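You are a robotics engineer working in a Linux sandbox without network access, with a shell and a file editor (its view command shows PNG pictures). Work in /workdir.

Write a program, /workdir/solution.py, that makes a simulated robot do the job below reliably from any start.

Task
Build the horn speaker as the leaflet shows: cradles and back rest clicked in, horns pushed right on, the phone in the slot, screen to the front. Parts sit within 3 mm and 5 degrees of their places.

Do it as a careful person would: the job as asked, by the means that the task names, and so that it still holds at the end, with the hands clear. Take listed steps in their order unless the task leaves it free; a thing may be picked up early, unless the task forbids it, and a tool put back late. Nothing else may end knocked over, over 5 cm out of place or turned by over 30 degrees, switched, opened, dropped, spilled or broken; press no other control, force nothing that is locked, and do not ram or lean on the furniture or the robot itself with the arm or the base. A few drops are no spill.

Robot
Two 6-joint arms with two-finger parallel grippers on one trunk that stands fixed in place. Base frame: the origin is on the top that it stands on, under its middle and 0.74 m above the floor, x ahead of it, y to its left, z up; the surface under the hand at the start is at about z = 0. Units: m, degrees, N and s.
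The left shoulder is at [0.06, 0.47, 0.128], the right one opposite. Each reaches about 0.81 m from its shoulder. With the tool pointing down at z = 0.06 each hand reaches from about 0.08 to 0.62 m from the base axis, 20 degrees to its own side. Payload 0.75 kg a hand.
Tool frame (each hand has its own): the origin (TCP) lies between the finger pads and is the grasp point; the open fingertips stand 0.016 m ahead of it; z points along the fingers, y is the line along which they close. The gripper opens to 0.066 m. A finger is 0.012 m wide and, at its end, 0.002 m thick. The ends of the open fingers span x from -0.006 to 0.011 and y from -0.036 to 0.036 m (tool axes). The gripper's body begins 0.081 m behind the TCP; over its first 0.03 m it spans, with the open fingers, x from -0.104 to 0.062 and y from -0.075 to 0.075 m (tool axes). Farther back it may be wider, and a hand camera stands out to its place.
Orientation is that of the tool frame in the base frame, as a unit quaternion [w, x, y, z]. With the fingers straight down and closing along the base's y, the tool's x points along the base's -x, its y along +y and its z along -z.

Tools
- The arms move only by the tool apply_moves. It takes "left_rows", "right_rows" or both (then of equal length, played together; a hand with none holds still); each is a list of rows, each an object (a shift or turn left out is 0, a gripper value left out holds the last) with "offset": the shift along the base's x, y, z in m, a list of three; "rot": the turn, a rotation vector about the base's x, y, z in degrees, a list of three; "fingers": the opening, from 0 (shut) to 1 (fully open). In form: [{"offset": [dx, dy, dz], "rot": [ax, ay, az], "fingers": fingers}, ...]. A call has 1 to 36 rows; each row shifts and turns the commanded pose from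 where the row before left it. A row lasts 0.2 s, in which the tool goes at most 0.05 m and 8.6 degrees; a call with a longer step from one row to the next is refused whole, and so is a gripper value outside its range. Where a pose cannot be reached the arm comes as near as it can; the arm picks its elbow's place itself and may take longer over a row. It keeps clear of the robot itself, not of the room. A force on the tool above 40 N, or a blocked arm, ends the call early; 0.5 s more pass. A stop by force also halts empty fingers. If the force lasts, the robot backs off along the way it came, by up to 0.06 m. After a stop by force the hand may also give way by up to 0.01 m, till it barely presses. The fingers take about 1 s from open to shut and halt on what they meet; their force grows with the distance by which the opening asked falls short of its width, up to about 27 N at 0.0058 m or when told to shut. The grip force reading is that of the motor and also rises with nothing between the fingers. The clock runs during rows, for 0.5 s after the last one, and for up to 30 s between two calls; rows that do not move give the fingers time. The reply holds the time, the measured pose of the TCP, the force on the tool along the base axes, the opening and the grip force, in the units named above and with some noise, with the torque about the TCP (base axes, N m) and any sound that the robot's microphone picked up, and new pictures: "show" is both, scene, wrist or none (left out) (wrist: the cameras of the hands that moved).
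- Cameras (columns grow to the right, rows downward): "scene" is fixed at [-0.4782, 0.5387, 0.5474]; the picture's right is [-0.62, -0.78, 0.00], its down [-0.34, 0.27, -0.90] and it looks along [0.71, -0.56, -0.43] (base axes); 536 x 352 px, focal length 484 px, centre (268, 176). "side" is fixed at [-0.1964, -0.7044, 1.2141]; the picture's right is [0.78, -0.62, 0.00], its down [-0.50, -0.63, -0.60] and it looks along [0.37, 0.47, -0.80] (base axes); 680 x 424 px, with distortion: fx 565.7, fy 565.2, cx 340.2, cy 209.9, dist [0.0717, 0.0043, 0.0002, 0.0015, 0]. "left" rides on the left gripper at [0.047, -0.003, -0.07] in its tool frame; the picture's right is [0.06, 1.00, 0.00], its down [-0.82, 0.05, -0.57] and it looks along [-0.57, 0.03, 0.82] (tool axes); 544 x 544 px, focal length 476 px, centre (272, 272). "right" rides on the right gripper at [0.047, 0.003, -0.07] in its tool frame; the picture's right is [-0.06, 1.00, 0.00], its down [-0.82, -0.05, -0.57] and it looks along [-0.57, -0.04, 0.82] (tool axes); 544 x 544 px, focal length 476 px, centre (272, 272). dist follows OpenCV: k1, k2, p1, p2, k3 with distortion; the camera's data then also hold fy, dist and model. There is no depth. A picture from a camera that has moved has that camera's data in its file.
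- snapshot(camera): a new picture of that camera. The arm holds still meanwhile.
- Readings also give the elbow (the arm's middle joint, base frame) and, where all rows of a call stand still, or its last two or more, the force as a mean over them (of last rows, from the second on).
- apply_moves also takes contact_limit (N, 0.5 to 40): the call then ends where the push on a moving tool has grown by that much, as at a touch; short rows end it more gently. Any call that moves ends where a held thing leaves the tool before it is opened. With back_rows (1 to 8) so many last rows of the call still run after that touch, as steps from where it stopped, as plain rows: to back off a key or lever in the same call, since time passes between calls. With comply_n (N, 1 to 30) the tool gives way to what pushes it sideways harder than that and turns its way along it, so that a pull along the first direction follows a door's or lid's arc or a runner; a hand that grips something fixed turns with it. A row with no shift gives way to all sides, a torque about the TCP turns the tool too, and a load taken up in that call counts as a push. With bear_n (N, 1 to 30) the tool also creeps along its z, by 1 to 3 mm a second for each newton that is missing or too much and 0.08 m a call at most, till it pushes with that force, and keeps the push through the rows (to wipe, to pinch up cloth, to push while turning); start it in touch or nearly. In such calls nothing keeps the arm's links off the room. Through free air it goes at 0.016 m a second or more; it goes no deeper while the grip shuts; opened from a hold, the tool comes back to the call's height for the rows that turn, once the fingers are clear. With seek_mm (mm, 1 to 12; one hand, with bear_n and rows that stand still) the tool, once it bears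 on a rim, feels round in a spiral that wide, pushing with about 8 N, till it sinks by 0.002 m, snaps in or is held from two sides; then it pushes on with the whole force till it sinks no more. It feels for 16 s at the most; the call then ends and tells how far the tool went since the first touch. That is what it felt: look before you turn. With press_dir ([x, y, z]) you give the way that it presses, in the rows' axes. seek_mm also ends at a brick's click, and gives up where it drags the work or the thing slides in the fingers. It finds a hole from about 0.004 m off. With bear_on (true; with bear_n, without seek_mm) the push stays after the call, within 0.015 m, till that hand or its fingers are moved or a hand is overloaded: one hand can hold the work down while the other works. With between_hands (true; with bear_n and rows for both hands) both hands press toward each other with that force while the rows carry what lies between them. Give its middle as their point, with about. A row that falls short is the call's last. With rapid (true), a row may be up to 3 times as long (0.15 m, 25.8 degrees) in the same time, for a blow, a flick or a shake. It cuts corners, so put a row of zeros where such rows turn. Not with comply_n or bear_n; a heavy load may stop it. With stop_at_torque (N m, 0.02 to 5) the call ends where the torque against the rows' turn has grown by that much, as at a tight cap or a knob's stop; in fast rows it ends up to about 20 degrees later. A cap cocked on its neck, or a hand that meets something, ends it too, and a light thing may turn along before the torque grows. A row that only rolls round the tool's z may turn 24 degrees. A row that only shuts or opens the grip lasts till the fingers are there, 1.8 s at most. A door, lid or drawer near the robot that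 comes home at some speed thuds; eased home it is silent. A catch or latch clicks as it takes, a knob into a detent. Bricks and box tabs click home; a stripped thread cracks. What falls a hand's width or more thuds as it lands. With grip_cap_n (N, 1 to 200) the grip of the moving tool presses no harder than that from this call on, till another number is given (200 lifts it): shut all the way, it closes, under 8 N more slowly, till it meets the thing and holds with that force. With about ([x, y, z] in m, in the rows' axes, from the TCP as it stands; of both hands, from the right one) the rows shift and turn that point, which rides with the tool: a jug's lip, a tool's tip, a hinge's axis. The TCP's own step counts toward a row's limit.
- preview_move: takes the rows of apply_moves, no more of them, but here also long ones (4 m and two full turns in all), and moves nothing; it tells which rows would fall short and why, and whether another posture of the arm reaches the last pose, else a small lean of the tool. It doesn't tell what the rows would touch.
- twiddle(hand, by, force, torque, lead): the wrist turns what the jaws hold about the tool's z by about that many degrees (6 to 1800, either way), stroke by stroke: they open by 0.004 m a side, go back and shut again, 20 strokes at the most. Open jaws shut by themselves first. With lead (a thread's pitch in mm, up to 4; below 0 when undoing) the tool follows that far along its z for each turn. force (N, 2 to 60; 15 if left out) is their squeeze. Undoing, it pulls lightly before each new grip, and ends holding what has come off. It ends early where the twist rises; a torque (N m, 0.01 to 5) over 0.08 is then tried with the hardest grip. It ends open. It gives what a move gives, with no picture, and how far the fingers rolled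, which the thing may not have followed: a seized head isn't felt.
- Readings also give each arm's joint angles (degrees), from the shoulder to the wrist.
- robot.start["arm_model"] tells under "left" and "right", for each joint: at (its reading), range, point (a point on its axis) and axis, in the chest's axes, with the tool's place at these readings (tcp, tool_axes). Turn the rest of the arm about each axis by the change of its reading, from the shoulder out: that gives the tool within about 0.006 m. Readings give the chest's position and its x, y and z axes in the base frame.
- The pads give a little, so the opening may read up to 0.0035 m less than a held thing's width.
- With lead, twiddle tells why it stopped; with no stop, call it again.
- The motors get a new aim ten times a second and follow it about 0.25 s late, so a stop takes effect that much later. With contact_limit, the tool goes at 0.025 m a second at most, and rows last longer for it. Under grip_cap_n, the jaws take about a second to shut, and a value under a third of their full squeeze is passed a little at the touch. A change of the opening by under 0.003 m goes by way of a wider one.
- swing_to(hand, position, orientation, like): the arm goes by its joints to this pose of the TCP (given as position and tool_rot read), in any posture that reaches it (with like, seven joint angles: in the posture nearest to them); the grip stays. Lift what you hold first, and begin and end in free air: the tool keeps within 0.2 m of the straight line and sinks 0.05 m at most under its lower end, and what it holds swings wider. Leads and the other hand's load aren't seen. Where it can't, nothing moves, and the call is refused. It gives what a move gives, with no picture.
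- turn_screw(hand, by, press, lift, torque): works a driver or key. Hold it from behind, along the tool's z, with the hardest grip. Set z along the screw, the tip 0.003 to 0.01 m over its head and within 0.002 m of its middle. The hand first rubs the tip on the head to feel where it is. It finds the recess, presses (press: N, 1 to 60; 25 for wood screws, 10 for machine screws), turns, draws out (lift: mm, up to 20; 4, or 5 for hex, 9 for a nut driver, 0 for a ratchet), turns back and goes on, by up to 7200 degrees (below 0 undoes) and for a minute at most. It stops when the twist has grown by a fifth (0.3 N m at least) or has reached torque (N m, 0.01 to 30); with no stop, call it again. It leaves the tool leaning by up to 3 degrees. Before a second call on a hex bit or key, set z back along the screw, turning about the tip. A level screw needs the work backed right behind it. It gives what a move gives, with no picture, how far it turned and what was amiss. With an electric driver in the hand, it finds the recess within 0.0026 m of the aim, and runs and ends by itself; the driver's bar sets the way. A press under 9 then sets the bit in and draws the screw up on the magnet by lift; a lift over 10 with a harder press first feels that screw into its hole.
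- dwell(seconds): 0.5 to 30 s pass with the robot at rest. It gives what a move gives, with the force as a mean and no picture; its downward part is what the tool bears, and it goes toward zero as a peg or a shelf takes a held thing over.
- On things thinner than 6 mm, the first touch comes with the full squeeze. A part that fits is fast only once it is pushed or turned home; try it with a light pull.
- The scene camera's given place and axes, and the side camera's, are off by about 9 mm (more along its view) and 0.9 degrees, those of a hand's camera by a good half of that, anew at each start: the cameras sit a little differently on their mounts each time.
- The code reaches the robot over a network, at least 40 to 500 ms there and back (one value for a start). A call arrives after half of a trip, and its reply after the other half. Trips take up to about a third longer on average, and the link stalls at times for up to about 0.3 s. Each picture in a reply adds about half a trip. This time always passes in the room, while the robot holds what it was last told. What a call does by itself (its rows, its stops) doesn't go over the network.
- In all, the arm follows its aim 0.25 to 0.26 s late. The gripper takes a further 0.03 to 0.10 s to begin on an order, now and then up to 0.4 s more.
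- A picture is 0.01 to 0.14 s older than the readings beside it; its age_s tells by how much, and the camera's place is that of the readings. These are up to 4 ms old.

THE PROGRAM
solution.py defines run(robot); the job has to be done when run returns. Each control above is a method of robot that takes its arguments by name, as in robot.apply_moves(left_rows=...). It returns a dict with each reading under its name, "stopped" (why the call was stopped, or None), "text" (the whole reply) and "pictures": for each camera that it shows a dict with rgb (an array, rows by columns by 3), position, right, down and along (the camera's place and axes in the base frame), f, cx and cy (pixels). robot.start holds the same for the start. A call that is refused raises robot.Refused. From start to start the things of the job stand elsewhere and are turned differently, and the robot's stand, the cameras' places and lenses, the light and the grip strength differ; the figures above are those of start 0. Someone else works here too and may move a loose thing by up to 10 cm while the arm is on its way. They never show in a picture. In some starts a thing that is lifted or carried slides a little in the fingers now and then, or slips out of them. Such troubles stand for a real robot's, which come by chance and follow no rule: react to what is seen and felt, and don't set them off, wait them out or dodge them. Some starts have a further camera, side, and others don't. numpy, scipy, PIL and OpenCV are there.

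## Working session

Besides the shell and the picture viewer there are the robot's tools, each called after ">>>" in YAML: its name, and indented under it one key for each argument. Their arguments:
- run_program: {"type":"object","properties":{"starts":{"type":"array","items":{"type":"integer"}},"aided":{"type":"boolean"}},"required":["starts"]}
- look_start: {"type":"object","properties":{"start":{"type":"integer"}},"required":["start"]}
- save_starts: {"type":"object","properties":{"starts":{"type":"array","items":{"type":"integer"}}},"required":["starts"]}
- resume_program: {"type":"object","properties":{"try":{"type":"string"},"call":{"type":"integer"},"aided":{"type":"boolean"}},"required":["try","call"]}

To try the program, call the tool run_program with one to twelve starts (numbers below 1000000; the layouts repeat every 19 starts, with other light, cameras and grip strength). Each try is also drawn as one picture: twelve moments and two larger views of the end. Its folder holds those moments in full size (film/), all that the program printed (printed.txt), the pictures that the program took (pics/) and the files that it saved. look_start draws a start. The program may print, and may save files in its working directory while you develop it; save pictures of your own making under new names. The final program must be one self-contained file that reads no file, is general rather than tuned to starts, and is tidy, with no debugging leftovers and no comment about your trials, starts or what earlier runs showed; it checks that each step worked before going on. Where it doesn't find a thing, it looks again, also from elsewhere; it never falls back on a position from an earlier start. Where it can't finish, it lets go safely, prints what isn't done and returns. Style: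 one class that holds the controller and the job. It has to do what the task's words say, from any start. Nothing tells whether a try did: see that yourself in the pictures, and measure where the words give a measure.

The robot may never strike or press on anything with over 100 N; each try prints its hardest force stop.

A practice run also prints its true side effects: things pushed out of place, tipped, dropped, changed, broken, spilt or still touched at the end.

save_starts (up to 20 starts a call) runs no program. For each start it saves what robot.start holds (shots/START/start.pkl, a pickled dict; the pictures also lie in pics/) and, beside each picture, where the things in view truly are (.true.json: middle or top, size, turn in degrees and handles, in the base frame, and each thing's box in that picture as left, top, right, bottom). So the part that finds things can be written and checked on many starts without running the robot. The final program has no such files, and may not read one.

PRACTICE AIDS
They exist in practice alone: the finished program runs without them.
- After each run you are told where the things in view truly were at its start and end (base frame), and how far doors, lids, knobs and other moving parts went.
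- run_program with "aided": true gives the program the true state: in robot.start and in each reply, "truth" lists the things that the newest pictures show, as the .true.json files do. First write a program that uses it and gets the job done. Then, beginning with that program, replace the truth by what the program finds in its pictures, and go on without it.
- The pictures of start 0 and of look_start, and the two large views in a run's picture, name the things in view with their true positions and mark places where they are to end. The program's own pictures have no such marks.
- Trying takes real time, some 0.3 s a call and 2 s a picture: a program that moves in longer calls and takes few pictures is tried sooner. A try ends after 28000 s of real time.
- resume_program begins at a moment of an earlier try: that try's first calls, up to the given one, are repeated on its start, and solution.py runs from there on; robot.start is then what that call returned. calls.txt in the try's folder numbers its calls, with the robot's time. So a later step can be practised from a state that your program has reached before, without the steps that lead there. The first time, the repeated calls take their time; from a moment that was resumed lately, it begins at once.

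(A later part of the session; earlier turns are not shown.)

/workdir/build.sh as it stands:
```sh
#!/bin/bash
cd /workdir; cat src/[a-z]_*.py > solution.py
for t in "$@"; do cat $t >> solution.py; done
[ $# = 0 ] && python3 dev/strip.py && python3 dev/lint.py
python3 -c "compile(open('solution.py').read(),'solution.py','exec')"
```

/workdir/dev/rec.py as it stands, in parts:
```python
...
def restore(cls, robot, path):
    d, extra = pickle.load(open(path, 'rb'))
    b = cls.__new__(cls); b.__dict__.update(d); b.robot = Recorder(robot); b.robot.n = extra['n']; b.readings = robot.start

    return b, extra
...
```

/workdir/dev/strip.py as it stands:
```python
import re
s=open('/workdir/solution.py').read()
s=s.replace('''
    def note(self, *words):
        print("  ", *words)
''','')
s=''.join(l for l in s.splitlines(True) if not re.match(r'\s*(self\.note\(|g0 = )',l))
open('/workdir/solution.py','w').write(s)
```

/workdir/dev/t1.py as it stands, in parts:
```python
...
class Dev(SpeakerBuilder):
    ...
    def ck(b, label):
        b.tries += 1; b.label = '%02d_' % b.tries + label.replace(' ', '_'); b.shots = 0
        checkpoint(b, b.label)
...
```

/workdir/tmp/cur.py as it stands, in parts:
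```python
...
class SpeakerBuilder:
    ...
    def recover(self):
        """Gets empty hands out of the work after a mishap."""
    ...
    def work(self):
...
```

>>> run_program:
  starts: [58,59,60,61,62,63,64,65,66,67,68,69]

```text
start 58: the program ran to its end; ended at 1002 s after 375 calls; force stops 0; side effects: none; picture: runs/037_start58/film.png
truly, at the start (base frame, m): grey sound duct middle [0.176, 0.205, 0.035], turned 9.0 degrees; orange horn middle [0.171, 0.33, 0.053], turned -90.0 degrees; orange horn middle [0.171, -0.22, 0.053], turned -90.0 degrees; teal phone middle [0.303, -0.01, 0.071], turned -90.0 degrees; notched cradle middle [0.283, -0.135, 0.04], turned -90.0 degrees; notched cradle middle [0.283, -0.19, 0.04], turned -90.0 degrees; padded back rest middle [0.282, 0.089, 0.025], turned -128.0 degrees; speaker leaflet middle [0.447, -0.013, 0.133], turned -89.0 degrees; speaker parts board middle [0.215, 0.055, 0.022], turned -90.0 degrees; slotted speaker base middle [0.18, 0.055, 0.015], turned -90.0 degrees
truly, at the end (base frame, m): grey sound duct middle [0.181, 0.054, 0.069], turned -90.0 degrees; orange horn middle [0.181, 0.146, 0.068], turned 180.0 degrees; orange horn middle [0.182, -0.037, 0.068], turned 0.0 degrees; teal phone middle [0.181, 0.054, 0.112], turned -90.0 degrees; notched cradle middle [0.181, 0.097, 0.043], turned -90.0 degrees; notched cradle middle [0.181, 0.011, 0.043], turned -90.0 degrees; padded back rest middle [0.203, 0.054, 0.076], turned -90.0 degrees; slotted speaker base middle [0.181, 0.054, 0.015], turned -90.0 degrees; speaker parts board middle [0.215, 0.055, 0.022], turned -90.0 degrees; speaker leaflet middle [0.447, -0.013, 0.133], turned -89.0 degrees
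Trying again: the left horn isn't where it was.
The horn speaker is built.

start 59: the program ran to its end; ended at 1011 s after 383 calls; force stops 0; side effects: none; picture: runs/037_start59/film.png
truly, at the start (base frame, m): grey sound duct middle [0.375, 0.335, 0.028], turned -178.0 degrees; orange horn middle [0.17, 0.33, 0.053], turned -90.0 degrees; orange horn middle [0.171, -0.22, 0.053], turned -90.0 degrees; teal phone middle [0.303, -0.01, 0.071], turned -90.0 degrees; notched cradle middle [0.283, -0.135, 0.04], turned -90.0 degrees; notched cradle middle [0.283, -0.19, 0.04], turned -90.0 degrees; padded back rest middle [0.289, 0.071, 0.02], turned 92.0 degrees; speaker leaflet middle [0.462, 0.024, 0.133], turned -93.0 degrees; speaker parts board middle [0.215, 0.055, 0.022], turned -90.0 degrees; slotted speaker base middle [0.18, 0.055, 0.015], turned -90.0 degrees
truly, at the end (base frame, m): grey sound duct middle [0.18, 0.054, 0.069], turned 90.0 degrees; orange horn middle [0.18, 0.146, 0.068], turned 180.0 degrees; orange horn middle [0.179, -0.037, 0.068], turned 0.0 degrees; teal phone middle [0.179, 0.054, 0.112], turned -90.0 degrees; notched cradle middle [0.18, 0.098, 0.043], turned -90.0 degrees; notched cradle middle [0.18, 0.012, 0.043], turned -90.0 degrees; padded back rest middle [0.202, 0.055, 0.076], turned -90.0 degrees; slotted speaker base middle [0.18, 0.055, 0.015], turned -90.0 degrees; speaker parts board middle [0.215, 0.055, 0.022], turned -90.0 degrees; speaker leaflet middle [0.462, 0.024, 0.133], turned -93.0 degrees
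The horn speaker is built.

start 60: the program ran to its end; ended at 1155 s after 401 calls; force stops 0; side effects: none; picture: runs/037_start60/film.png
truly, at the start (base frame, m): grey sound duct middle [0.289, 0.252, 0.035], turned -106.0 degrees; orange horn middle [0.171, 0.33, 0.053], turned -90.0 degrees; orange horn middle [0.171, -0.22, 0.053], turned -90.0 degrees; teal phone middle [0.303, -0.01, 0.071], turned -90.0 degrees; notched cradle middle [0.283, -0.135, 0.04], turned -90.0 degrees; notched cradle middle [0.283, -0.19, 0.04], turned -90.0 degrees; padded back rest middle [0.293, 0.125, 0.073], turned -90.0 degrees; speaker leaflet middle [0.487, 0.025, 0.133], turned -78.0 degrees; speaker parts board middle [0.215, 0.055, 0.022], turned -90.0 degrees; slotted speaker base middle [0.18, 0.055, 0.015], turned -90.0 degrees
truly, at the end (base frame, m): grey sound duct middle [0.18, 0.056, 0.069], turned -90.0 degrees; orange horn middle [0.18, 0.146, 0.068], turned -180.0 degrees; orange horn middle [0.179, -0.035, 0.068], turned 0.0 degrees; teal phone middle [0.179, 0.057, 0.112], turned -90.0 degrees; notched cradle middle [0.18, 0.099, 0.043], turned 90.0 degrees; notched cradle middle [0.18, 0.013, 0.043], turned -90.0 degrees; padded back rest middle [0.202, 0.056, 0.076], turned -90.0 degrees; slotted speaker base middle [0.18, 0.056, 0.015], turned -90.0 degrees; speaker parts board middle [0.215, 0.055, 0.022], turned -90.0 degrees
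The horn speaker is built.

start 61: the program ran to its end; ended at 1005 s after 383 calls; force stops 0; side effects: none; picture: runs/037_start61/film.png
truly, at the start (base frame, m): grey sound duct middle [0.152, 0.124, 0.035], turned 176.0 degrees; orange horn middle [0.17, 0.23, 0.053], turned -90.0 degrees; orange horn middle [0.171, -0.32, 0.053], turned -90.0 degrees; teal phone middle [0.303, -0.11, 0.071], turned -90.0 degrees; notched cradle middle [0.283, -0.235, 0.04], turned -90.0 degrees; notched cradle middle [0.283, -0.29, 0.04], turned -90.0 degrees; padded back rest middle [0.293, 0.025, 0.073], turned -90.0 degrees; speaker leaflet middle [0.478, -0.035, 0.133], turned -88.0 degrees; speaker parts board middle [0.215, -0.045, 0.022], turned -90.0 degrees; slotted speaker base middle [0.18, -0.045, 0.015], turned -90.0 degrees
truly, at the end (base frame, m): grey sound duct middle [0.18, -0.046, 0.069], turned 90.0 degrees; orange horn middle [0.18, 0.045, 0.068], turned -180.0 degrees; orange horn middle [0.18, -0.137, 0.068], turned 0.0 degrees; teal phone middle [0.18, -0.047, 0.112], turned -90.0 degrees; notched cradle middle [0.179, -0.003, 0.043], turned -90.0 degrees; notched cradle middle [0.18, -0.089, 0.043], turned -90.0 degrees; padded back rest middle [0.202, -0.046, 0.076], turned -90.0 degrees; slotted speaker base middle [0.18, -0.046, 0.015], turned -90.0 degrees; speaker parts board middle [0.215, -0.045, 0.022], turned -90.0 degrees; speaker leaflet middle [0.478, -0.035, 0.133], turned -88.0 degrees
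Trying again: the duct isn't where it was.
The horn speaker is built.

start 62: the program ran to its end; ended at 958 s after 367 calls; force stops 0; side effects: none; picture: runs/037_start62/film.png
truly, at the start (base frame, m): grey sound duct middle [0.293, 0.2, 0.035], turned -90.0 degrees; orange horn middle [0.171, 0.23, 0.053], turned -90.0 degrees; orange horn middle [0.171, -0.32, 0.053], turned -90.0 degrees; teal phone middle [0.303, -0.11, 0.071], turned -90.0 degrees; notched cradle middle [0.283, -0.235, 0.04], turned -90.0 degrees; notched cradle middle [0.283, -0.29, 0.04], turned -90.0 degrees; padded back rest middle [0.293, 0.025, 0.073], turned -90.0 degrees; speaker leaflet middle [0.487, -0.029, 0.133], turned -90.0 degrees; speaker parts board middle [0.215, -0.045, 0.022], turned -90.0 degrees; slotted speaker base middle [0.18, -0.045, 0.015], turned -90.0 degrees
truly, at the end (base frame, m): grey sound duct middle [0.18, -0.046, 0.069], turned -90.0 degrees; orange horn middle [0.179, 0.046, 0.068], turned -180.0 degrees; orange horn middle [0.18, -0.137, 0.068], turned 0.0 degrees; teal phone middle [0.179, -0.045, 0.112], turned -90.0 degrees; notched cradle middle [0.18, -0.003, 0.043], turned -90.0 degrees; notched cradle middle [0.18, -0.089, 0.043], turned -90.0 degrees; padded back rest middle [0.202, -0.046, 0.076], turned -90.0 degrees; slotted speaker base middle [0.18, -0.046, 0.015], turned -90.0 degrees; speaker parts board middle [0.215, -0.045, 0.022], turned -90.0 degrees; speaker leaflet middle [0.487, -0.029, 0.133], turned -90.0 degrees
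The horn speaker is built.

start 63: the program ran to its end; ended at 1063 s after 381 calls; force stops 0; side effects: none; picture: runs/037_start63/film.png
truly, at the start (base frame, m): grey sound duct middle [0.249, 0.222, 0.035], turned -17.0 degrees; orange horn middle [0.171, 0.33, 0.053], turned -90.0 degrees; orange horn middle [0.171, -0.22, 0.053], turned -90.0 degrees; teal phone middle [0.303, -0.01, 0.071], turned -90.0 degrees; notched cradle middle [0.283, -0.135, 0.04], turned -90.0 degrees; notched cradle middle [0.283, -0.19, 0.04], turned -90.0 degrees; padded back rest middle [0.293, 0.125, 0.073], turned -90.0 degrees; speaker leaflet middle [0.481, 0.106, 0.133], turned -94.0 degrees; speaker parts board middle [0.215, 0.055, 0.022], turned -90.0 degrees; slotted speaker base middle [0.18, 0.055, 0.015], turned -90.0 degrees
truly, at the end (base frame, m): grey sound duct middle [0.179, 0.056, 0.069], turned -90.0 degrees; orange horn middle [0.18, 0.146, 0.068], turned 180.0 degrees; orange horn middle [0.179, -0.036, 0.068], turned 0.0 degrees; teal phone middle [0.178, 0.055, 0.112], turned -90.0 degrees; notched cradle middle [0.18, 0.098, 0.043], turned 90.0 degrees; notched cradle middle [0.18, 0.012, 0.043], turned -90.0 degrees; padded back rest middle [0.202, 0.055, 0.076], turned -90.0 degrees; slotted speaker base middle [0.18, 0.055, 0.015], turned -90.0 degrees; speaker leaflet middle [0.481, 0.106, 0.133], turned -94.0 degrees; speaker parts board middle [0.215, 0.055, 0.022], turned -90.0 degrees
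Trying again: the right horn isn't where it was.
The horn speaker is built.

start 64: the program ran to its end; ended at 1021 s after 420 calls; force stops 0; side effects: none; picture: runs/037_start64/film.png
truly, at the start (base frame, m): grey sound duct middle [0.157, 0.219, 0.035], turned 23.0 degrees; orange horn middle [0.171, 0.33, 0.053], turned -90.0 degrees; orange horn middle [0.171, -0.22, 0.053], turned -90.0 degrees; teal phone middle [0.303, -0.01, 0.071], turned -90.0 degrees; notched cradle middle [0.283, -0.135, 0.04], turned -90.0 degrees; notched cradle middle [0.283, -0.19, 0.04], turned -90.0 degrees; padded back rest middle [0.293, 0.125, 0.073], turned -90.0 degrees; speaker leaflet middle [0.478, 0.129, 0.133], turned -83.0 degrees; speaker parts board middle [0.215, 0.055, 0.022], turned -90.0 degrees; slotted speaker base middle [0.18, 0.055, 0.015], turned -90.0 degrees; wallet parts board middle [0.343, 0.235, -0.198], turned -90.0 degrees
truly, at the end (base frame, m): grey sound duct middle [0.18, 0.054, 0.069], turned 91.0 degrees; orange horn middle [0.179, 0.145, 0.068], turned -180.0 degrees; orange horn middle [0.18, -0.036, 0.068], turned 0.0 degrees; teal phone middle [0.181, 0.054, 0.112], turned -90.0 degrees; notched cradle middle [0.18, 0.098, 0.043], turned 90.0 degrees; notched cradle middle [0.18, 0.012, 0.043], turned -90.0 degrees; padded back rest middle [0.202, 0.055, 0.076], turned -90.0 degrees; speaker leaflet middle [0.478, 0.129, 0.133], turned -83.0 degrees; slotted speaker base middle [0.18, 0.055, 0.015], turned -90.0 degrees; speaker parts board middle [0.215, 0.055, 0.022], turned -90.0 degrees; white end wall middle [0.275, 0.41, -0.189], turned -90.0 degrees
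Trying again: the duct isn't where it was.
The horn speaker is built.

start 65: the program ran to its end; ended at 936 s after 369 calls; force stops 0; side effects: none; picture: runs/037_start65/film.png
truly, at the start (base frame, m): grey sound duct middle [0.261, 0.24, 0.035], turned -90.0 degrees; orange horn middle [0.17, 0.23, 0.053], turned -90.0 degrees; orange horn middle [0.171, -0.32, 0.053], turned -90.0 degrees; teal phone middle [0.303, -0.11, 0.071], turned -90.0 degrees; notched cradle middle [0.283, -0.235, 0.04], turned -90.0 degrees; notched cradle middle [0.283, -0.29, 0.04], turned -90.0 degrees; padded back rest middle [0.293, 0.025, 0.073], turned -90.0 degrees; speaker leaflet middle [0.48, -0.022, 0.133], turned -95.0 degrees; speaker parts board middle [0.215, -0.045, 0.022], turned -90.0 degrees; slotted speaker base middle [0.18, -0.045, 0.015], turned -90.0 degrees
truly, at the end (base frame, m): grey sound duct middle [0.18, -0.046, 0.069], turned -90.0 degrees; orange horn middle [0.18, 0.045, 0.068], turned -180.0 degrees; orange horn middle [0.18, -0.136, 0.068], turned 0.0 degrees; teal phone middle [0.181, -0.045, 0.112], turned -90.0 degrees; notched cradle middle [0.18, -0.003, 0.043], turned -90.0 degrees; notched cradle middle [0.18, -0.089, 0.043], turned -90.0 degrees; padded back rest middle [0.202, -0.046, 0.076], turned -90.0 degrees; slotted speaker base middle [0.18, -0.046, 0.015], turned -90.0 degrees; speaker parts board middle [0.215, -0.045, 0.022], turned -90.0 degrees; speaker leaflet middle [0.48, -0.022, 0.133], turned -95.0 degrees
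Trying again: the duct isn't where it was.
The horn speaker is built.

start 66: the program ran to its end; ended at 1011 s after 392 calls; force stops 0; side effects: none; picture: runs/037_start66/film.png
truly, at the start (base frame, m): grey sound duct middle [0.285, 0.236, 0.035], turned 72.0 degrees; orange horn middle [0.17, 0.23, 0.053], turned -90.0 degrees; orange horn middle [0.171, -0.32, 0.053], turned -90.0 degrees; teal phone middle [0.303, -0.11, 0.071], turned -90.0 degrees; notched cradle middle [0.283, -0.235, 0.04], turned -90.0 degrees; notched cradle middle [0.283, -0.29, 0.04], turned -90.0 degrees; padded back rest middle [0.293, 0.025, 0.073], turned -90.0 degrees; speaker leaflet middle [0.482, -0.019, 0.133], turned -88.0 degrees; speaker parts board middle [0.215, -0.045, 0.022], turned -90.0 degrees; slotted speaker base middle [0.18, -0.045, 0.015], turned -90.0 degrees
truly, at the end (base frame, m): grey sound duct middle [0.18, -0.047, 0.069], turned -90.0 degrees; orange horn middle [0.18, 0.046, 0.068], turned 180.0 degrees; orange horn middle [0.181, -0.138, 0.068], turned 0.0 degrees; teal phone middle [0.181, -0.048, 0.112], turned -90.0 degrees; notched cradle middle [0.18, -0.003, 0.043], turned -90.0 degrees; notched cradle middle [0.18, -0.089, 0.043], turned -90.0 degrees; padded back rest middle [0.202, -0.046, 0.076], turned -90.0 degrees; slotted speaker base middle [0.18, -0.046, 0.015], turned -90.0 degrees; speaker parts board middle [0.215, -0.045, 0.022], turned -90.0 degrees
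Trying again: the duct isn't where it was.
The horn speaker is built.

start 67: the program ran to its end; ended at 1152 s after 422 calls; force stops 0; side effects: none; picture: runs/037_start67/film.png
truly, at the start (base frame, m): grey sound duct middle [0.297, 0.223, 0.035], turned 100.0 degrees; orange horn middle [0.17, 0.23, 0.053], turned -90.0 degrees; orange horn middle [0.171, -0.32, 0.053], turned -90.0 degrees; teal phone middle [0.303, -0.11, 0.071], turned -90.0 degrees; notched cradle middle [0.283, -0.235, 0.04], turned -90.0 degrees; notched cradle middle [0.283, -0.29, 0.04], turned -90.0 degrees; padded back rest middle [0.293, 0.025, 0.073], turned -90.0 degrees; speaker leaflet middle [0.468, 0.029, 0.133], turned -84.0 degrees; speaker parts board middle [0.215, -0.045, 0.022], turned -90.0 degrees; slotted speaker base middle [0.18, -0.045, 0.015], turned -90.0 degrees
truly, at the end (base frame, m): grey sound duct middle [0.179, -0.046, 0.069], turned 90.0 degrees; orange horn middle [0.178, 0.045, 0.068], turned -180.0 degrees; orange horn middle [0.179, -0.137, 0.068], turned 0.0 degrees; teal phone middle [0.179, -0.047, 0.112], turned -90.0 degrees; notched cradle middle [0.179, -0.003, 0.043], turned -90.0 degrees; notched cradle middle [0.179, -0.089, 0.043], turned -90.0 degrees; padded back rest middle [0.201, -0.046, 0.076], turned -90.0 degrees; slotted speaker base middle [0.179, -0.046, 0.015], turned -90.0 degrees; speaker parts board middle [0.215, -0.046, 0.022], turned -90.0 degrees; speaker leaflet middle [0.468, 0.029, 0.133], turned -84.0 degrees
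The horn speaker is built.

start 68: the program ran to its end; ended at 1052 s after 406 calls; force stops 0; side effects: none; picture: runs/037_start68/film.png
truly, at the start (base frame, m): grey sound duct middle [0.367, 0.221, 0.031], turned -11.0 degrees; orange horn middle [0.171, 0.23, 0.053], turned -90.0 degrees; orange horn middle [0.171, -0.32, 0.053], turned -90.0 degrees; teal phone middle [0.303, -0.11, 0.071], turned -90.0 degrees; notched cradle middle [0.283, -0.235, 0.04], turned -90.0 degrees; notched cradle middle [0.283, -0.29, 0.04], turned -90.0 degrees; padded back rest middle [0.293, 0.025, 0.073], turned -90.0 degrees; speaker parts board middle [0.215, -0.045, 0.022], turned -90.0 degrees; slotted speaker base middle [0.18, -0.045, 0.015], turned -90.0 degrees; speaker leaflet middle [0.477, -0.053, 0.133], turned -93.0 degrees
truly, at the end (base frame, m): grey sound duct middle [0.18, -0.046, 0.069], turned -90.0 degrees; orange horn middle [0.18, 0.045, 0.068], turned -180.0 degrees; orange horn middle [0.181, -0.137, 0.068], turned 0.0 degrees; teal phone middle [0.18, -0.045, 0.112], turned -90.0 degrees; notched cradle middle [0.18, -0.002, 0.043], turned -90.0 degrees; notched cradle middle [0.18, -0.088, 0.043], turned -90.0 degrees; padded back rest middle [0.202, -0.045, 0.076], turned -90.0 degrees; slotted speaker base middle [0.18, -0.045, 0.015], turned -90.0 degrees; speaker parts board middle [0.215, -0.045, 0.022], turned -90.0 degrees; speaker leaflet middle [0.477, -0.053, 0.133], turned -93.0 degrees
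   STOP 94 stopped in row 9 (left hand): the held thing left the tool; the commanded pose is now the measured o
Trying again: the duct slipped out of the fingers.
   STOP 110 stopped in row 10 (left hand): the held thing left the tool; the commanded pose is now the measured 
Trying again: the duct slipped out of the fingers.
   STOP 199 stopped in row 9 (right hand): the held thing left the tool; the commanded pose is now the measured 
Trying again: the right horn slipped out of the fingers.
The horn speaker is built.

start 69: the program ran to its end; ended at 935 s after 368 calls; force stops 0; side effects: none; picture: runs/037_start69/film.png
truly, at the start (base frame, m): grey sound duct middle [0.293, 0.3, 0.035], turned -90.0 degrees; orange horn middle [0.171, 0.33, 0.053], turned -90.0 degrees; orange horn middle [0.171, -0.22, 0.053], turned -90.0 degrees; teal phone middle [0.303, -0.01, 0.071], turned -90.0 degrees; notched cradle middle [0.283, -0.135, 0.04], turned -90.0 degrees; notched cradle middle [0.283, -0.19, 0.04], turned -90.0 degrees; padded back rest middle [0.309, 0.088, 0.072], turned 94.0 degrees; speaker leaflet middle [0.484, 0.034, 0.133], turned -81.0 degrees; speaker parts board middle [0.215, 0.055, 0.022], turned -90.0 degrees; slotted speaker base middle [0.18, 0.055, 0.015], turned -90.0 degrees
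truly, at the end (base frame, m): grey sound duct middle [0.18, 0.054, 0.069], turned -90.0 degrees; orange horn middle [0.18, 0.147, 0.068], turned -180.0 degrees; orange horn middle [0.181, -0.036, 0.068], turned 0.0 degrees; teal phone middle [0.181, 0.055, 0.112], turned -90.0 degrees; notched cradle middle [0.18, 0.098, 0.043], turned 90.0 degrees; notched cradle middle [0.18, 0.012, 0.043], turned -90.0 degrees; padded back rest middle [0.202, 0.055, 0.076], turned -90.0 degrees; slotted speaker base middle [0.18, 0.055, 0.015], turned -90.0 degrees; speaker parts board middle [0.215, 0.055, 0.022], turned -90.0 degrees; speaker leaflet middle [0.484, 0.034, 0.133], turned -81.0 degrees
Trying again: the back rest isn't where it was.
The horn speaker is built.
```

```bash
cd /workdir; for r in 035_start39 034_start28 035_start30 033_start19; do echo == $r; grep -h "checkpoint\|Trying\|Giving\|STOP" runs/$r/notes.txt runs/$r/printed.txt 2>/dev/null | cut -c1-110 | head -24; done; ls dev
```

```text
== 035_start39
   ==== checkpoint 01_aside call 26 t 65
   ==== checkpoint 02_left_cradle call 51 t 161
   ==== checkpoint 03_right_cradle call 88 t 261
   ==== checkpoint 04_duct call 125 t 357
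   ==== checkpoint 05_left_horn call 158 t 433
   ==== checkpoint 06_right_horn call 198 t 522
Trying again: the right horn has slid too far in the fingers.
   ==== checkpoint 07_right_horn call 212 t 558
Trying again: the right horn didn't go into its place.
   ==== checkpoint 08_right_horn call 245 t 650
Trying again: the right horn didn't go into its place.
   ==== checkpoint 09_right_horn call 265 t 688
Trying again: the right horn doesn't sit in its place.
   ==== checkpoint 10_right_horn call 316 t 814
   ==== checkpoint 11_aside call 400 t 1114
Trying again: the right horn can't be got hold of as it lies.
   ==== checkpoint 12_right_horn call 401 t 1118
Trying again: the right horn is nowhere to be seen.
   ==== checkpoint 13_right_horn call 460 t 1366
Trying again: the right horn is nowhere to be seen.
   ==== checkpoint 14_right_horn call 518 t 1594
Trying again: the right horn is nowhere to be seen.
   ==== checkpoint 15_right_horn call 578 t 1845
Trying again: the right horn is nowhere to be seen.
== 034_start28
   ==== checkpoint 01_left_cradle call 27 t 70
   ==== checkpoint 02_right_cradle call 59 t 174
   ==== checkpoint 03_duct call 91 t 252
   ==== checkpoint 04_left_horn call 127 t 344
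   ==== checkpoint 05_right_horn call 167 t 426
Trying again: the right horn has slid too far in the fingers.
   ==== checkpoint 06_right_horn call 180 t 463
Trying again: the right arm finds no free way.
   ==== checkpoint 07_right_horn call 181 t 475
Trying again: the right arm finds no free way.
   ==== checkpoint 08_right_horn call 181 t 475
Trying again: the right arm finds no free way.
   ==== checkpoint 09_right_horn call 181 t 475
Trying again: the right arm finds no free way.
   ==== checkpoint 10_right_horn call 181 t 475
Trying again: the right arm finds no free way.
   ==== checkpoint 11_right_horn call 181 t 475
Trying again: the right arm finds no free way.
   ==== checkpoint 12_right_horn call 181 t 475
Trying again: the right arm finds no free way.
   ==== checkpoint 13_right_horn call 181 t 475
Trying again: the right arm finds no free way.
   ==== checkpoint 14_right_horn call 181 t 475
Giving up: the right arm finds no free way.
== 035_start30
   ==== checkpoint 01_left_cradle call 26 t 66
   ==== checkpoint 02_right_cradle call 57 t 163
   ==== checkpoint 03_duct call 89 t 241
   ==== checkpoint 04_left_horn call 126 t 336
Trying again: the left horn slipped out of the fingers.
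   ==== checkpoint 05_left_horn call 139 t 376
Trying again: the right arm can't reach.
   ==== checkpoint 06_left_horn call 171 t 458
Trying again: the right arm can't reach.
   ==== checkpoint 07_left_horn call 171 t 458
Trying again: the right arm can't reach.
   ==== checkpoint 08_left_horn call 171 t 458
Trying again: the right arm can't reach.
   ==== checkpoint 09_left_horn call 171 t 458
Trying again: the right arm can't reach.
   ==== checkpoint 10_left_horn call 171 t 458
Trying again: the right arm can't reach.
   ==== checkpoint 11_left_horn call 171 t 458
   ==== checkpoint 12_aside call 171 t 458
Trying again: the left horn had to be laid aside first.
   ==== checkpoint 13_left_horn call 186 t 510
Trying again: the left horn isn't where it was.
   ==== checkpoint 14_left_horn call 188 t 518
Giving up: the right arm can't reach.
== 033_start19
checkpoint 01_left_cradle call 26
checkpoint 02_right_cradle call 62
checkpoint 03_duct call 98
checkpoint 04_left_horn call 135
   STOP 146 stopped in row 5 (left hand): the force on the tool passed its limit at 46 N (the readings are fro
Trying again: it can't be made out how the left horn sits in the fingers.
checkpoint 05_left_horn call 149
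   STOP 150 stopped in row 4 (left hand): the force on the tool passed its limit at 42 N (the readings are fro
   STOP 157 stopped in row 6 (left hand): the force on the tool passed its limit at 46 N (the readings are fro
Trying again: it can't be made out how the left horn sits in the fingers.
checkpoint 06_left_horn call 162
checkpoint 07_right_horn call 205
checkpoint 08_fast call 239
checkpoint 09_back_rest call 296
checkpoint 10_phone call 329
checkpoint 11_fast call 368
checkpoint 12_end call 397
core0.py
explore_head.py
explore_kin.py
geo0.py
lint.py
load.py
mont.py
plot.py
rec.py
replay.py
strip.py
t1.py
t2.py
t3.py
t_survey.py
```

```bash
cd /workdir && cat > dev/t4.py <<'EOF'
def run(robot):
    b, _ = restore(Dev, robot, '/workdir/' + open('/workdir/dev/ck.txt').read().strip())
    b.take_stock = lambda: None
    b.hemmed_in = lambda name: False
    for k, v in dict(failed=[], doubted=None).items(): b.__dict__.setdefault(k, v)
    b.recover()
    b.work()
EOF
./build.sh dev/rec.py dev/t1.py dev/t4.py; ls runs/035_start39/ck_07* > dev/ck.txt; cat dev/ck.txt
```

```text
runs/035_start39/ck_07_right_horn.pkl
```

>>> resume_program:
  try: "035_start39"
  call: 212

```text
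start 39: the program ran to its end; ended at 589 s after 12 calls; force stops 0; side effects: none; picture: runs/038_start39/film.png
truly, at the start (base frame, m): grey sound duct middle [0.176, 0.205, 0.035], turned 9.0 degrees; orange horn middle [0.171, 0.33, 0.053], turned -90.0 degrees; orange horn middle [0.171, -0.22, 0.053], turned -90.0 degrees; teal phone middle [0.303, -0.01, 0.071], turned -90.0 degrees; notched cradle middle [0.283, -0.135, 0.04], turned -90.0 degrees; notched cradle middle [0.283, -0.19, 0.04], turned -90.0 degrees; padded back rest middle [0.282, 0.089, 0.025], turned -128.0 degrees; speaker leaflet middle [0.447, -0.013, 0.133], turned -89.0 degrees; speaker parts board middle [0.215, 0.055, 0.022], turned -90.0 degrees; slotted speaker base middle [0.18, 0.055, 0.015], turned -90.0 degrees
truly, at the end (base frame, m): grey sound duct middle [0.179, 0.092, 0.071], turned -91.0 degrees; orange horn middle [0.182, 0.187, 0.058], turned 178.0 degrees; orange horn middle [0.159, -0.158, 0.054], turned 45.0 degrees; teal phone middle [0.302, -0.009, 0.071], turned -90.0 degrees; notched cradle middle [0.178, 0.1, 0.043], turned 90.0 degrees; notched cradle middle [0.178, 0.021, 0.047], turned -90.0 degrees; padded back rest middle [0.051, -0.161, 0.006], turned 180.0 degrees; slotted speaker base middle [0.178, 0.057, 0.015], turned -90.0 degrees; speaker parts board middle [0.214, 0.057, 0.022], turned -90.0 degrees; speaker leaflet middle [0.447, -0.013, 0.133], turned -89.0 degrees
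Traceback (most recent call last):
  File "solution.py", line 2201, in build
    try: super().build()
         ~~~~~~~~~~~~~^^
  File "solution.py", line 2106, in build
    self.persist(self.mount, name, attempts=14)
    ~~~~~~~~~~~~^^^^^^^^^^^^^^^^^^^^^^^^^^^^^^^
  File "solution.py", line 2084, in persist
    return step(*arguments)
  File "solution.py", line 2195, in mount
    b.ck(name); super().mount(name)
    ~~~~^^^^^^
  File "solution.py", line 2181, in ck
    checkpoint(b, b.label)
    ~~~~~~~~~~^^^^^^^^^^^^
  File "solution.py", line 2157, in checkpoint
    dump(b, f'ck_{label}.pkl', n=b.robot.n, **extra); b.note('==== checkpoint', label, 'call', b.robot.n, 't %.0f' % b.readings['time_s'])
    ~~~~^^^^^^^^^^^^^^^^^^^^^^^^^^^^^^^^^^^^^^^^^^^^
  File "solution.py", line 2155, in dump
    pickle.dump(({k: v for k, v in b.__dict__.items() if k != 'robot'}, extra), open(path, 'wb'))
    ~~~~~~~~~~~^^^^^^^^^^^^^^^^^^^^^^^^^^^^^^^^^^^^^^^^^^^^^^^^^^^^^^^^^^^^^^^^^^^^^^^^^^^^^^^^^^
AttributeError: Can't get local object 'run.<locals>.<lambda>'

Giving up: Can't get local object 'run.<locals>.<lambda>'.
Giving up: Can't get local object 'run.<locals>.<lambda>'.
Not done: the right horn isn't mounted; the back rest isn't mounted; the phone isn't mounted; a tab isn't clicked in.
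```

```bash
cd /workdir && cat > dev/t4.py <<'EOF'
class Resumed(Dev):
    def take_stock(b): pass
    def hemmed_in(b, name): return False
def run(robot):
    b, _ = restore(Resumed, robot, '/workdir/' + open('/workdir/dev/ck.txt').read().strip())
    for k, v in dict(failed=[], doubted=None).items(): b.__dict__.setdefault(k, v)
    b.recover()
    b.work()
EOF
./build.sh dev/rec.py dev/t1.py dev/t4.py
```

```text
(no output)
```

>>> resume_program:
  try: "035_start39"
  call: 212

```text
start 39: the program ran to its end; ended at 1794 s after 374 calls; force stops 0; side effects: none; picture: runs/039_start39/film.png
truly, at the start (base frame, m): grey sound duct middle [0.176, 0.205, 0.035], turned 9.0 degrees; orange horn middle [0.171, 0.33, 0.053], turned -90.0 degrees; orange horn middle [0.171, -0.22, 0.053], turned -90.0 degrees; teal phone middle [0.303, -0.01, 0.071], turned -90.0 degrees; notched cradle middle [0.283, -0.135, 0.04], turned -90.0 degrees; notched cradle middle [0.283, -0.19, 0.04], turned -90.0 degrees; padded back rest middle [0.282, 0.089, 0.025], turned -128.0 degrees; speaker leaflet middle [0.447, -0.013, 0.133], turned -89.0 degrees; speaker parts board middle [0.215, 0.055, 0.022], turned -90.0 degrees; slotted speaker base middle [0.18, 0.055, 0.015], turned -90.0 degrees
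truly, at the end (base frame, m): grey sound duct middle [0.179, 0.092, 0.071], turned -91.0 degrees; orange horn middle [0.182, 0.188, 0.058], turned 178.0 degrees; orange horn middle [0.159, -0.159, 0.043], turned -168.0 degrees; teal phone middle [0.302, -0.009, 0.071], turned -90.0 degrees; notched cradle middle [0.178, 0.1, 0.043], turned 90.0 degrees; notched cradle middle [0.178, 0.02, 0.047], turned -90.0 degrees; padded back rest middle [0.051, -0.161, 0.006], turned 180.0 degrees; slotted speaker base middle [0.178, 0.057, 0.015], turned -90.0 degrees; speaker parts board middle [0.214, 0.057, 0.022], turned -90.0 degrees; speaker leaflet middle [0.447, -0.013, 0.133], turned -89.0 degrees
Trying again: the right horn didn't go into its place.
Trying again: the right horn didn't go into its place.
Trying again: the right horn didn't go into its place.
Trying again: the right horn didn't go into its place.
Trying again: the right horn didn't go into its place.
Trying again: the right horn has slid too far in the fingers.
Trying again: the right horn is nowhere to be seen.
Trying again: the right horn is nowhere to be seen.
Trying again: the right horn is nowhere to be seen.
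Trying again: the right horn didn't go into its place.
Trying again: the right horn didn't go into its place.
Trying again: the right horn didn't go into its place.
Trying again: the right horn didn't go into its place.
Giving up: the right horn didn't go into its place.
Not done: the right horn isn't mounted; the back rest isn't mounted; the phone isn't mounted; the right cradle isn't quite in its place; a tab isn't clicked in.
```

View /workdir/runs/039_start39/film.png

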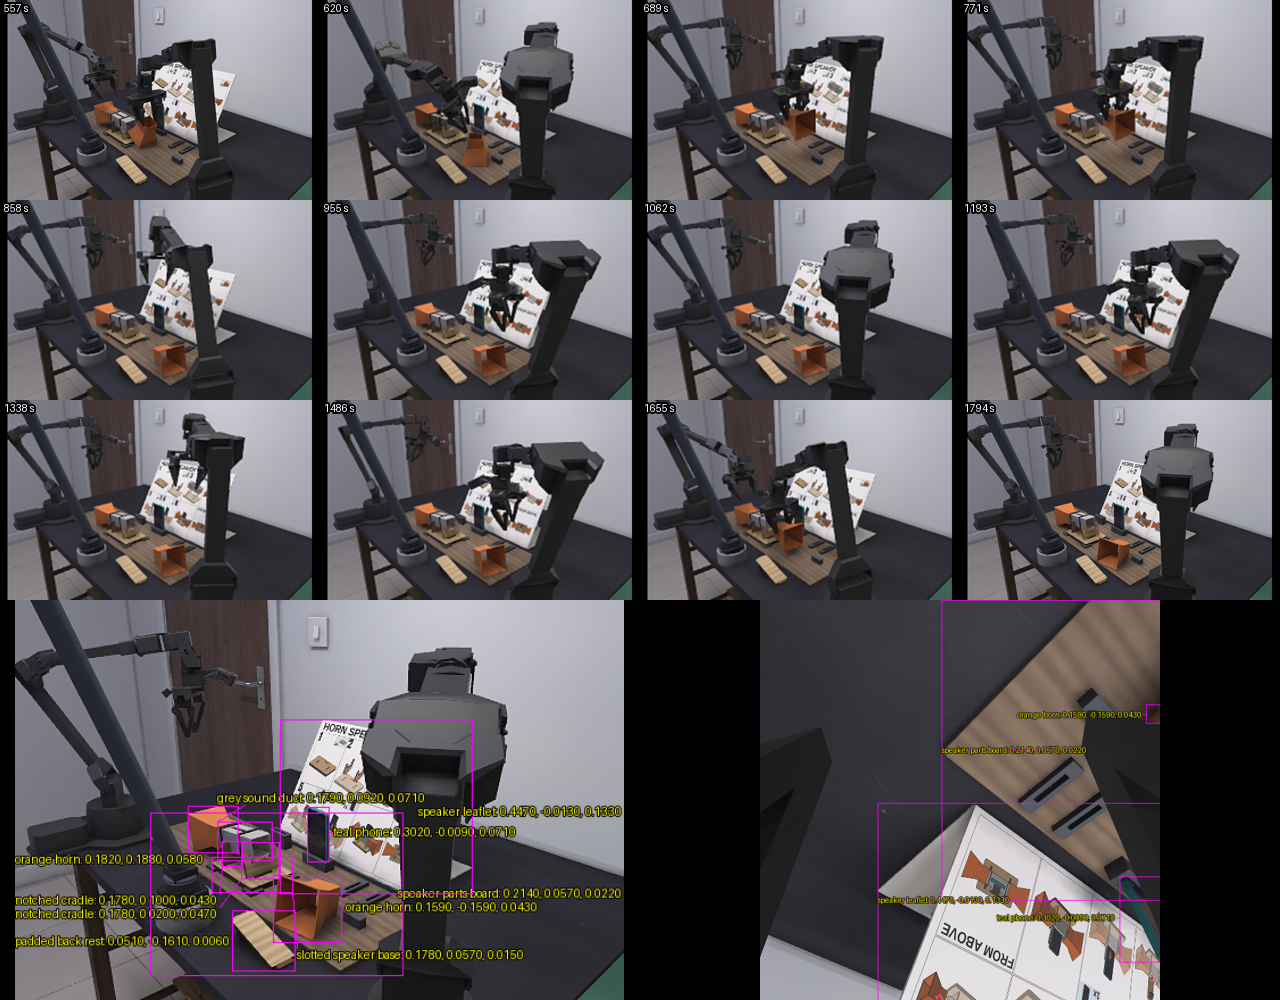

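```bash
cd /workdir && cut -c1-170 runs/039_start39/notes.txt | head -70
```

```text
   ==== checkpoint 08_right_horn call 212 t 558
   ==== checkpoint 09_aside call 212 t 558
   set down [ -20.   -215.     55.52] [ 0.71 -0.71  0.  ] 26.6
   hunt right horn [ -20.7  -214.5    53.41] [ 1. -0. -0.] 0.90 2.67 1539
   right horn left right cost 2.5 1.8 [26.  0. -0.] [-0.87  0.   -0.5 ] 66.0 [26.  0.  0.] [0.17 0.98 0.  ] 66.0
   pick 0.96 225 [ 0.2   0.14  0.26  0.04 -0.15 -0.12]
   meet 0.78 224 [-3.71 -3.33 -7.05  0.56 -0.04  0.05]
   present 0.73 264 [-0.29 -0.11  1.04 -0.17  0.13 -0.2 ] [0.79 0.84]
   seen [0.85 0.29]
Trying again: the right horn didn't go into its place.
   ==== checkpoint 10_right_horn call 264 t 684
   right horn right right cost 0.0 4.4 [25.27 -0.5  -0.02] [ 0.17  0.98 -0.01] 0 [25.27 -0.5  -0.02] [ 0.17  0.98 -0.01] 66.0
   present 0.76 278 [ 0.19 -0.1   0.04  0.14  0.19 -0.03] [0.8  0.84]
   seen [0.85 0.23]
Trying again: the right horn didn't go into its place.
   ==== checkpoint 11_right_horn call 275 t 711
   right horn right right cost 0.0 7.0 [25.28 -0.64  0.07] [ 0.17  0.98 -0.01] 0 [25.28 -0.64  0.07] [ 0.17  0.98 -0.01] 66.0
   present 0.73 267 [ 0.08  0.04 -0.18  0.08  0.08 -0.02] [0.79 0.83]
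   seen [0.86 0.29]
Trying again: the right horn didn't go into its place.
   ==== checkpoint 12_right_horn call 286 t 738
   right horn right right cost 0.0 9.4 [25.3  -0.67 -0.01] [ 0.17  0.98 -0.01] 0 [25.3  -0.67 -0.01] [ 0.17  0.98 -0.01] 66.0
   present 0.69 261 [ 0.11  0.01 -0.29  0.09  0.33  0.01] [0.78 0.85]
   seen [0.86 0.25]
Trying again: the right horn didn't go into its place.
   ==== checkpoint 13_right_horn call 297 t 766
   right horn right right cost 0.0 12.0 [25.14 -0.59  0.05] [ 0.17  0.98 -0.  ] 0 [25.14 -0.59  0.05] [ 0.17  0.98 -0.  ] 66.0
   present 0.75 276 [ 0.27  0.15  0.09 -0.01  0.09  0.08] [0.8  0.85]
   seen [0.81 0.24]
Trying again: the right horn didn't go into its place.
   ==== checkpoint 14_right_horn call 308 t 792
   right horn right right cost 0.0 14.3 [24.81 -0.81 -0.17] [ 0.18  0.98 -0.01] 0 [24.81 -0.81 -0.17] [ 0.18  0.98 -0.01] 66.0
   present 0.70 266 [ 0.32 -0.01 -0.38  0.17 -0.34  0.2 ] [0.79 0.86]
Trying again: the right horn has slid too far in the fingers.
   ==== checkpoint 15_right_horn call 314 t 805
   ==== checkpoint 16_aside call 314 t 805
   set down [ -20.   -270.     44.74] [-0.98  0.21  0.  ] 7.6
   hunt right horn [ -21.85 -274.17   47.38] [ 0.01  1.   -0.01] 0.15 2.69 200
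   hunt right horn [  -3.75 -288.02   62.81] [ 0.68 -0.73 -0.07] 0.09 3.86 246
   hunt right horn [ -18.69 -263.15   30.5 ] [ 0.15  0.99 -0.02] 0.23 6.44 480
   hunt right horn [ -51.8  -276.73   62.44] [ 0.65  0.76 -0.08] 0.09 4.60 261
   hunt right horn [   2.09 -288.75   63.51] [ 0.66  0.07 -0.74] 0.06 3.96 160
   hunt right horn [ 15.7  140.2   44.66] [-0.18  0.96 -0.2 ] 0.06 1.54 59
   hunt right horn [  6.7  144.89  57.39] [-0.29  0.94 -0.17] 0.12 2.66 166
Trying again: the right horn is nowhere to be seen.
   ==== checkpoint 17_right_horn call 379 t 1050
   hunt right horn [ -20.3  -273.13   47.1 ] [-0.03  1.   -0.01] 0.14 2.65 202
   hunt right horn [ -33.51 -275.44   30.4 ] [-0.2   0.06 -0.98] 0.12 4.49 174
   hunt right horn [ -20.08 -273.93   46.58] [-0.02  1.   -0.09] 0.13 5.73 354
   hunt right horn [ -20.8  -275.01   32.98] [-0.2   0.01  0.98] 0.09 5.48 183
   hunt right horn [ -24.66 -280.14   35.43] [-0.19 -0.02  0.98] 0.09 4.44 130
   hunt right horn [ -11.66 -267.96   60.89] [ 0.75  0.66 -0.  ] 0.06 2.87 141
   hunt right horn [ 15.89 146.85  49.71] [-0.02  0.99  0.11] 0.24 1.44 165
Trying again: the right horn is nowhere to be seen.
   ==== checkpoint 18_right_horn call 439 t 1294
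   hunt right horn [ -32.68 -281.51   43.75] [-0.31  0.93 -0.2 ] 0.09 2.39 139
   hunt right horn [ -13.   -274.66   42.25] [-0.02 -0.02  1.  ] 0.12 3.67 282
   hunt right horn [ -16.81 -280.49   45.37] [-0.04 -0.17  0.98] 0.14 5.04 401
   hunt right horn [ -18.12 -262.     30.07] [ 0.25  0.97 -0.03] 0.16 6.76 328
   hunt right horn [ -17.41 -265.89   33.1 ] [ 0.18  0.98 -0.01] 0.12 5.21 199
   hunt right horn [ -21.   -276.39   51.07] [ 0.01  0.99 -0.15] 0.15 3.87 309
   hunt right horn [  0.72 143.56  46.57] [-0.15 -0.01  0.99] 0.18 1.85 179
Trying again: the right horn is nowhere to be seen.
   ==== checkpoint 19_right_horn call 499 t 1546
   hunt right horn [ -20.5  -269.07   43.12] [-0.2   0.98  0.  ] 0.51 2.54 963
   hunt right horn [ -20.44 -269.54   43.22] [-0.22  0.98 -0.01] 0.58 3.97 1876
   right horn right right cost 0.3 1.6 [26. -0.  0.] [ 0. -1.  0.] 64.0 [26. -0.  0.] [ 0. -1.  0.] 66.0
   pick 0.99 70 [ 0.91 -0.29  0.75 -0.17 -1.44  0.2 ]
   present 0.71 271 [ 0.26 -0.22  0.48 -0.98  0.01  0.08] [0.83 0.95]
   seen [0.56 0.31]
```

```bash
cd /workdir && ls runs/034_start28/ck_06* > dev/ck.txt; cat dev/ck.txt
```

```text
runs/034_start28/ck_06_right_horn.pkl
```

>>> resume_program:
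  try: "034_start28"
  call: 180

```text
start 28: the program ran to its end; ended at 1088 s after 255 calls; force stops 0; side effects: none; picture: runs/040_start28/film.png
truly, at the start (base frame, m): grey sound duct middle [0.285, 0.236, 0.035], turned 72.0 degrees; orange horn middle [0.17, 0.23, 0.053], turned -90.0 degrees; orange horn middle [0.171, -0.32, 0.053], turned -90.0 degrees; teal phone middle [0.303, -0.11, 0.071], turned -90.0 degrees; notched cradle middle [0.283, -0.235, 0.04], turned -90.0 degrees; notched cradle middle [0.283, -0.29, 0.04], turned -90.0 degrees; padded back rest middle [0.293, 0.025, 0.073], turned -90.0 degrees; speaker leaflet middle [0.482, -0.019, 0.133], turned -88.0 degrees; speaker parts board middle [0.215, -0.045, 0.022], turned -90.0 degrees; slotted speaker base middle [0.18, -0.045, 0.015], turned -90.0 degrees
truly, at the end (base frame, m): grey sound duct middle [0.18, -0.046, 0.069], turned 90.0 degrees; orange horn middle [0.18, 0.044, 0.068], turned -180.0 degrees; orange horn middle [0.179, -0.137, 0.068], turned 90.0 degrees; teal phone middle [0.181, -0.045, 0.112], turned -90.0 degrees; notched cradle middle [0.18, -0.003, 0.043], turned -90.0 degrees; notched cradle middle [0.18, -0.089, 0.043], turned -90.0 degrees; padded back rest middle [0.202, -0.046, 0.076], turned -89.0 degrees; slotted speaker base middle [0.18, -0.046, 0.015], turned -90.0 degrees; speaker parts board middle [0.215, -0.046, 0.022], turned -90.0 degrees
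Trying again: the right horn didn't go into its place.
The horn speaker is built.
```

```bash
cd /workdir && grep -v "^  *\(on\|seen\|lined\|slide\|touch\|push\|press\|click\|shut\|off\|above\|upright\|glance\|feel\) " runs/040_start28/notes.txt | cut -c1-150 | head -16; ls runs/035_start30/ck_05* > dev/ck.txt; cat dev/ck.txt
```

```text
   ==== checkpoint 07_right_horn call 180 t 463
   ==== checkpoint 08_aside call 194 t 485
   set down [-130.   -215.     46.52] [-0. -1.  0.] 17.6
   hunt right horn [-127.13 -216.69   45.42] [ 1.  0. -0.] 0.97 2.41 1633
   right horn right right cost 9.2 3.0 [26.  0. -0.] [-0.34  0.   -0.94] 66.0 [26.  0. -0.] [-0.34  0.   -0.94] 66.0
   pick 0.95 60 [-0.3  -0.72 -0.37 -0.4  -0.12 -0.12]
   present 0.92 61 [ 0.5  -0.18 -0.49  0.3   0.03  0.29] [0.89]
   before [  1.3  -34.7    1.68  -0.16   0.17  -0.04]
Trying again: the right horn didn't go into its place.
   ==== checkpoint 09_right_horn call 232 t 587
   right horn right right cost 0.0 5.7 [27.25  0.39 -1.69] [-0.35  0.   -0.94] 0 [27.25  0.39 -1.69] [-0.35  0.   -0.94] 66.0
   present 0.91 60 [-0.11  0.21  0.17  0.22  0.2   0.14] [0.9]
   before [ -0.45 -34.57   1.03   0.22  -0.     0.07]
   result 0.98 [ 0.35 -0.33 -0.34  1.17 -0.39  0.08] t 636 clicks 1
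   ==== checkpoint 10_fast call 263 t 636
   inspect 1 
runs/035_start30/ck_05_left_horn.pkl
```

>>> resume_program:
  try: "035_start30"
  call: 139

```text
start 30: the program ran to its end; ended at 997 s after 254 calls; force stops 0; side effects: none; picture: runs/041_start30/film.png
truly, at the start (base frame, m): grey sound duct middle [0.367, 0.221, 0.031], turned -11.0 degrees; orange horn middle [0.171, 0.23, 0.053], turned -90.0 degrees; orange horn middle [0.171, -0.32, 0.053], turned -90.0 degrees; teal phone middle [0.303, -0.11, 0.071], turned -90.0 degrees; notched cradle middle [0.283, -0.235, 0.04], turned -90.0 degrees; notched cradle middle [0.283, -0.29, 0.04], turned -90.0 degrees; padded back rest middle [0.293, 0.025, 0.073], turned -90.0 degrees; speaker leaflet middle [0.477, -0.053, 0.133], turned -93.0 degrees; speaker parts board middle [0.215, -0.045, 0.022], turned -90.0 degrees; slotted speaker base middle [0.18, -0.045, 0.015], turned -90.0 degrees
truly, at the end (base frame, m): grey sound duct middle [0.18, -0.046, 0.069], turned -89.0 degrees; orange horn middle [0.178, 0.046, 0.068], turned 91.0 degrees; orange horn middle [0.181, -0.137, 0.068], turned 1.0 degrees; teal phone middle [0.18, -0.047, 0.112], turned -89.0 degrees; notched cradle middle [0.18, -0.003, 0.043], turned -89.0 degrees; notched cradle middle [0.18, -0.089, 0.043], turned -89.0 degrees; padded back rest middle [0.202, -0.046, 0.076], turned -90.0 degrees; slotted speaker base middle [0.18, -0.046, 0.015], turned -90.0 degrees; speaker parts board middle [0.215, -0.045, 0.022], turned -90.0 degrees; speaker leaflet middle [0.477, -0.053, 0.133], turned -93.0 degrees
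The horn speaker is built.
```

```bash
cd /workdir; ./build.sh dev/rec.py dev/t1.py dev/t4.py; cat dev/replay.py dev/load.py; ls runs/039_start39/ | head -50 | tr '\n' ' '
```

```text
"""Replay a run's replies from a checkpoint through the current sources."""
import sys; sys.path.insert(0,'/workdir/dev')
from load import *
class Done(Exception): pass
class Replay:
    class Refused(Exception): pass
    def __init__(s, R, n, last=10**9): s.R, s.n, s.last = R, n, last; s.start = R[0][2]
    def apply_moves(s, **kw):
        if s.n + 1 > s.last or s.n + 1 >= len(s.R): raise Done
        s.n += 1; name, k, o = s.R[s.n]
        a = [(x, len(kw[x])) for x in kw if 'rows' in x]; b = [(x, len(k[x])) for x in k if 'rows' in x]
        if a != b: print('  (differs at', s.n, a, b, ')')
        return o
def replay(run, ck, last=10**9):
    b, extra = load(glob.glob(f'{run}/ck_{ck}*.pkl')[0]); b.robot = Replay(replies(run), extra['n'], last)
    return b
"""Load a dumped controller state with the current sources."""
import sys, glob, pickle, types, os
sys.path.insert(0, '/workdir/dev')
from mont import mont
_src = ''.join(open(f).read() for f in sorted(glob.glob('/workdir/src/[a-z]_*.py'))) + open('/workdir/dev/rec.py').read()
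open('/workdir/tmp/cur.py', 'w').write(_src)
sys.path.insert(0, '/workdir/tmp')
from cur import *
import cur
def load(path):
    d, extra = pickle.load(open(path, 'rb'))
    b = SpeakerBuilder.__new__(SpeakerBuilder); b.failed = []; b.__dict__.update(d)
    for v in extra.get('views', []): v.image = v.image.astype(np.float32)
    return b, extra
def replies(run):
    out = []
    with open(run + '/replies.pkl', 'rb') as f:
        while True:
            try: out.append(pickle.load(f))
            except EOFError: return out
calls.txt ck_08_right_horn.pkl ck_09_aside.pkl ck_10_right_horn.pkl ck_11_right_horn.pkl ck_12_right_horn.pkl ck_13_right_horn.pkl ck_14_right_horn.pkl ck_15_right_horn.pkl ck_16_aside.pkl ck_17_right_horn.pkl ck_18_right_horn.pkl ck_19_right_horn.pkl ck_20_right_horn.pkl ck_21_right_horn.pkl ck_22_right_horn.pkl ck_23_right_horn.pkl ck_24_end.pkl film film.png m09_aside_215_0.jpg m09_aside_234_0.jpg m10_right_horn_270_0.jpg m10_right_horn_270_1.jpg m10_right_horn_273_0.jpg m10_right_horn_273_1.jpg m11_right_horn_281_0.jpg m11_right_horn_281_1.jpg m11_right_horn_284_0.jpg m11_right_horn_284_1.jpg m12_right_horn_292_0.jpg m12_right_horn_292_1.jpg m12_right_horn_295_0.jpg m12_right_horn_295_1.jpg m13_right_horn_303_0.jpg m13_right_horn_303_1.jpg m13_right_horn_306_0.jpg m13_right_horn_306_1.jpg m14_right_horn_314_0.jpg m14_right_horn_314_1.jpg m16_aside_317_0.jpg m19_right_horn_518_0.jpg m19_right_horn_528_0.jpg m19_right_horn_528_1.jpg m20_right_horn_539_0.jpg m20_right_horn_539_1.jpg m20_right_horn_542_0.jpg m20_right_horn_542_1.jpg m21_right_horn_550_0.jpg m21_right_horn_550_1.jpg 
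```

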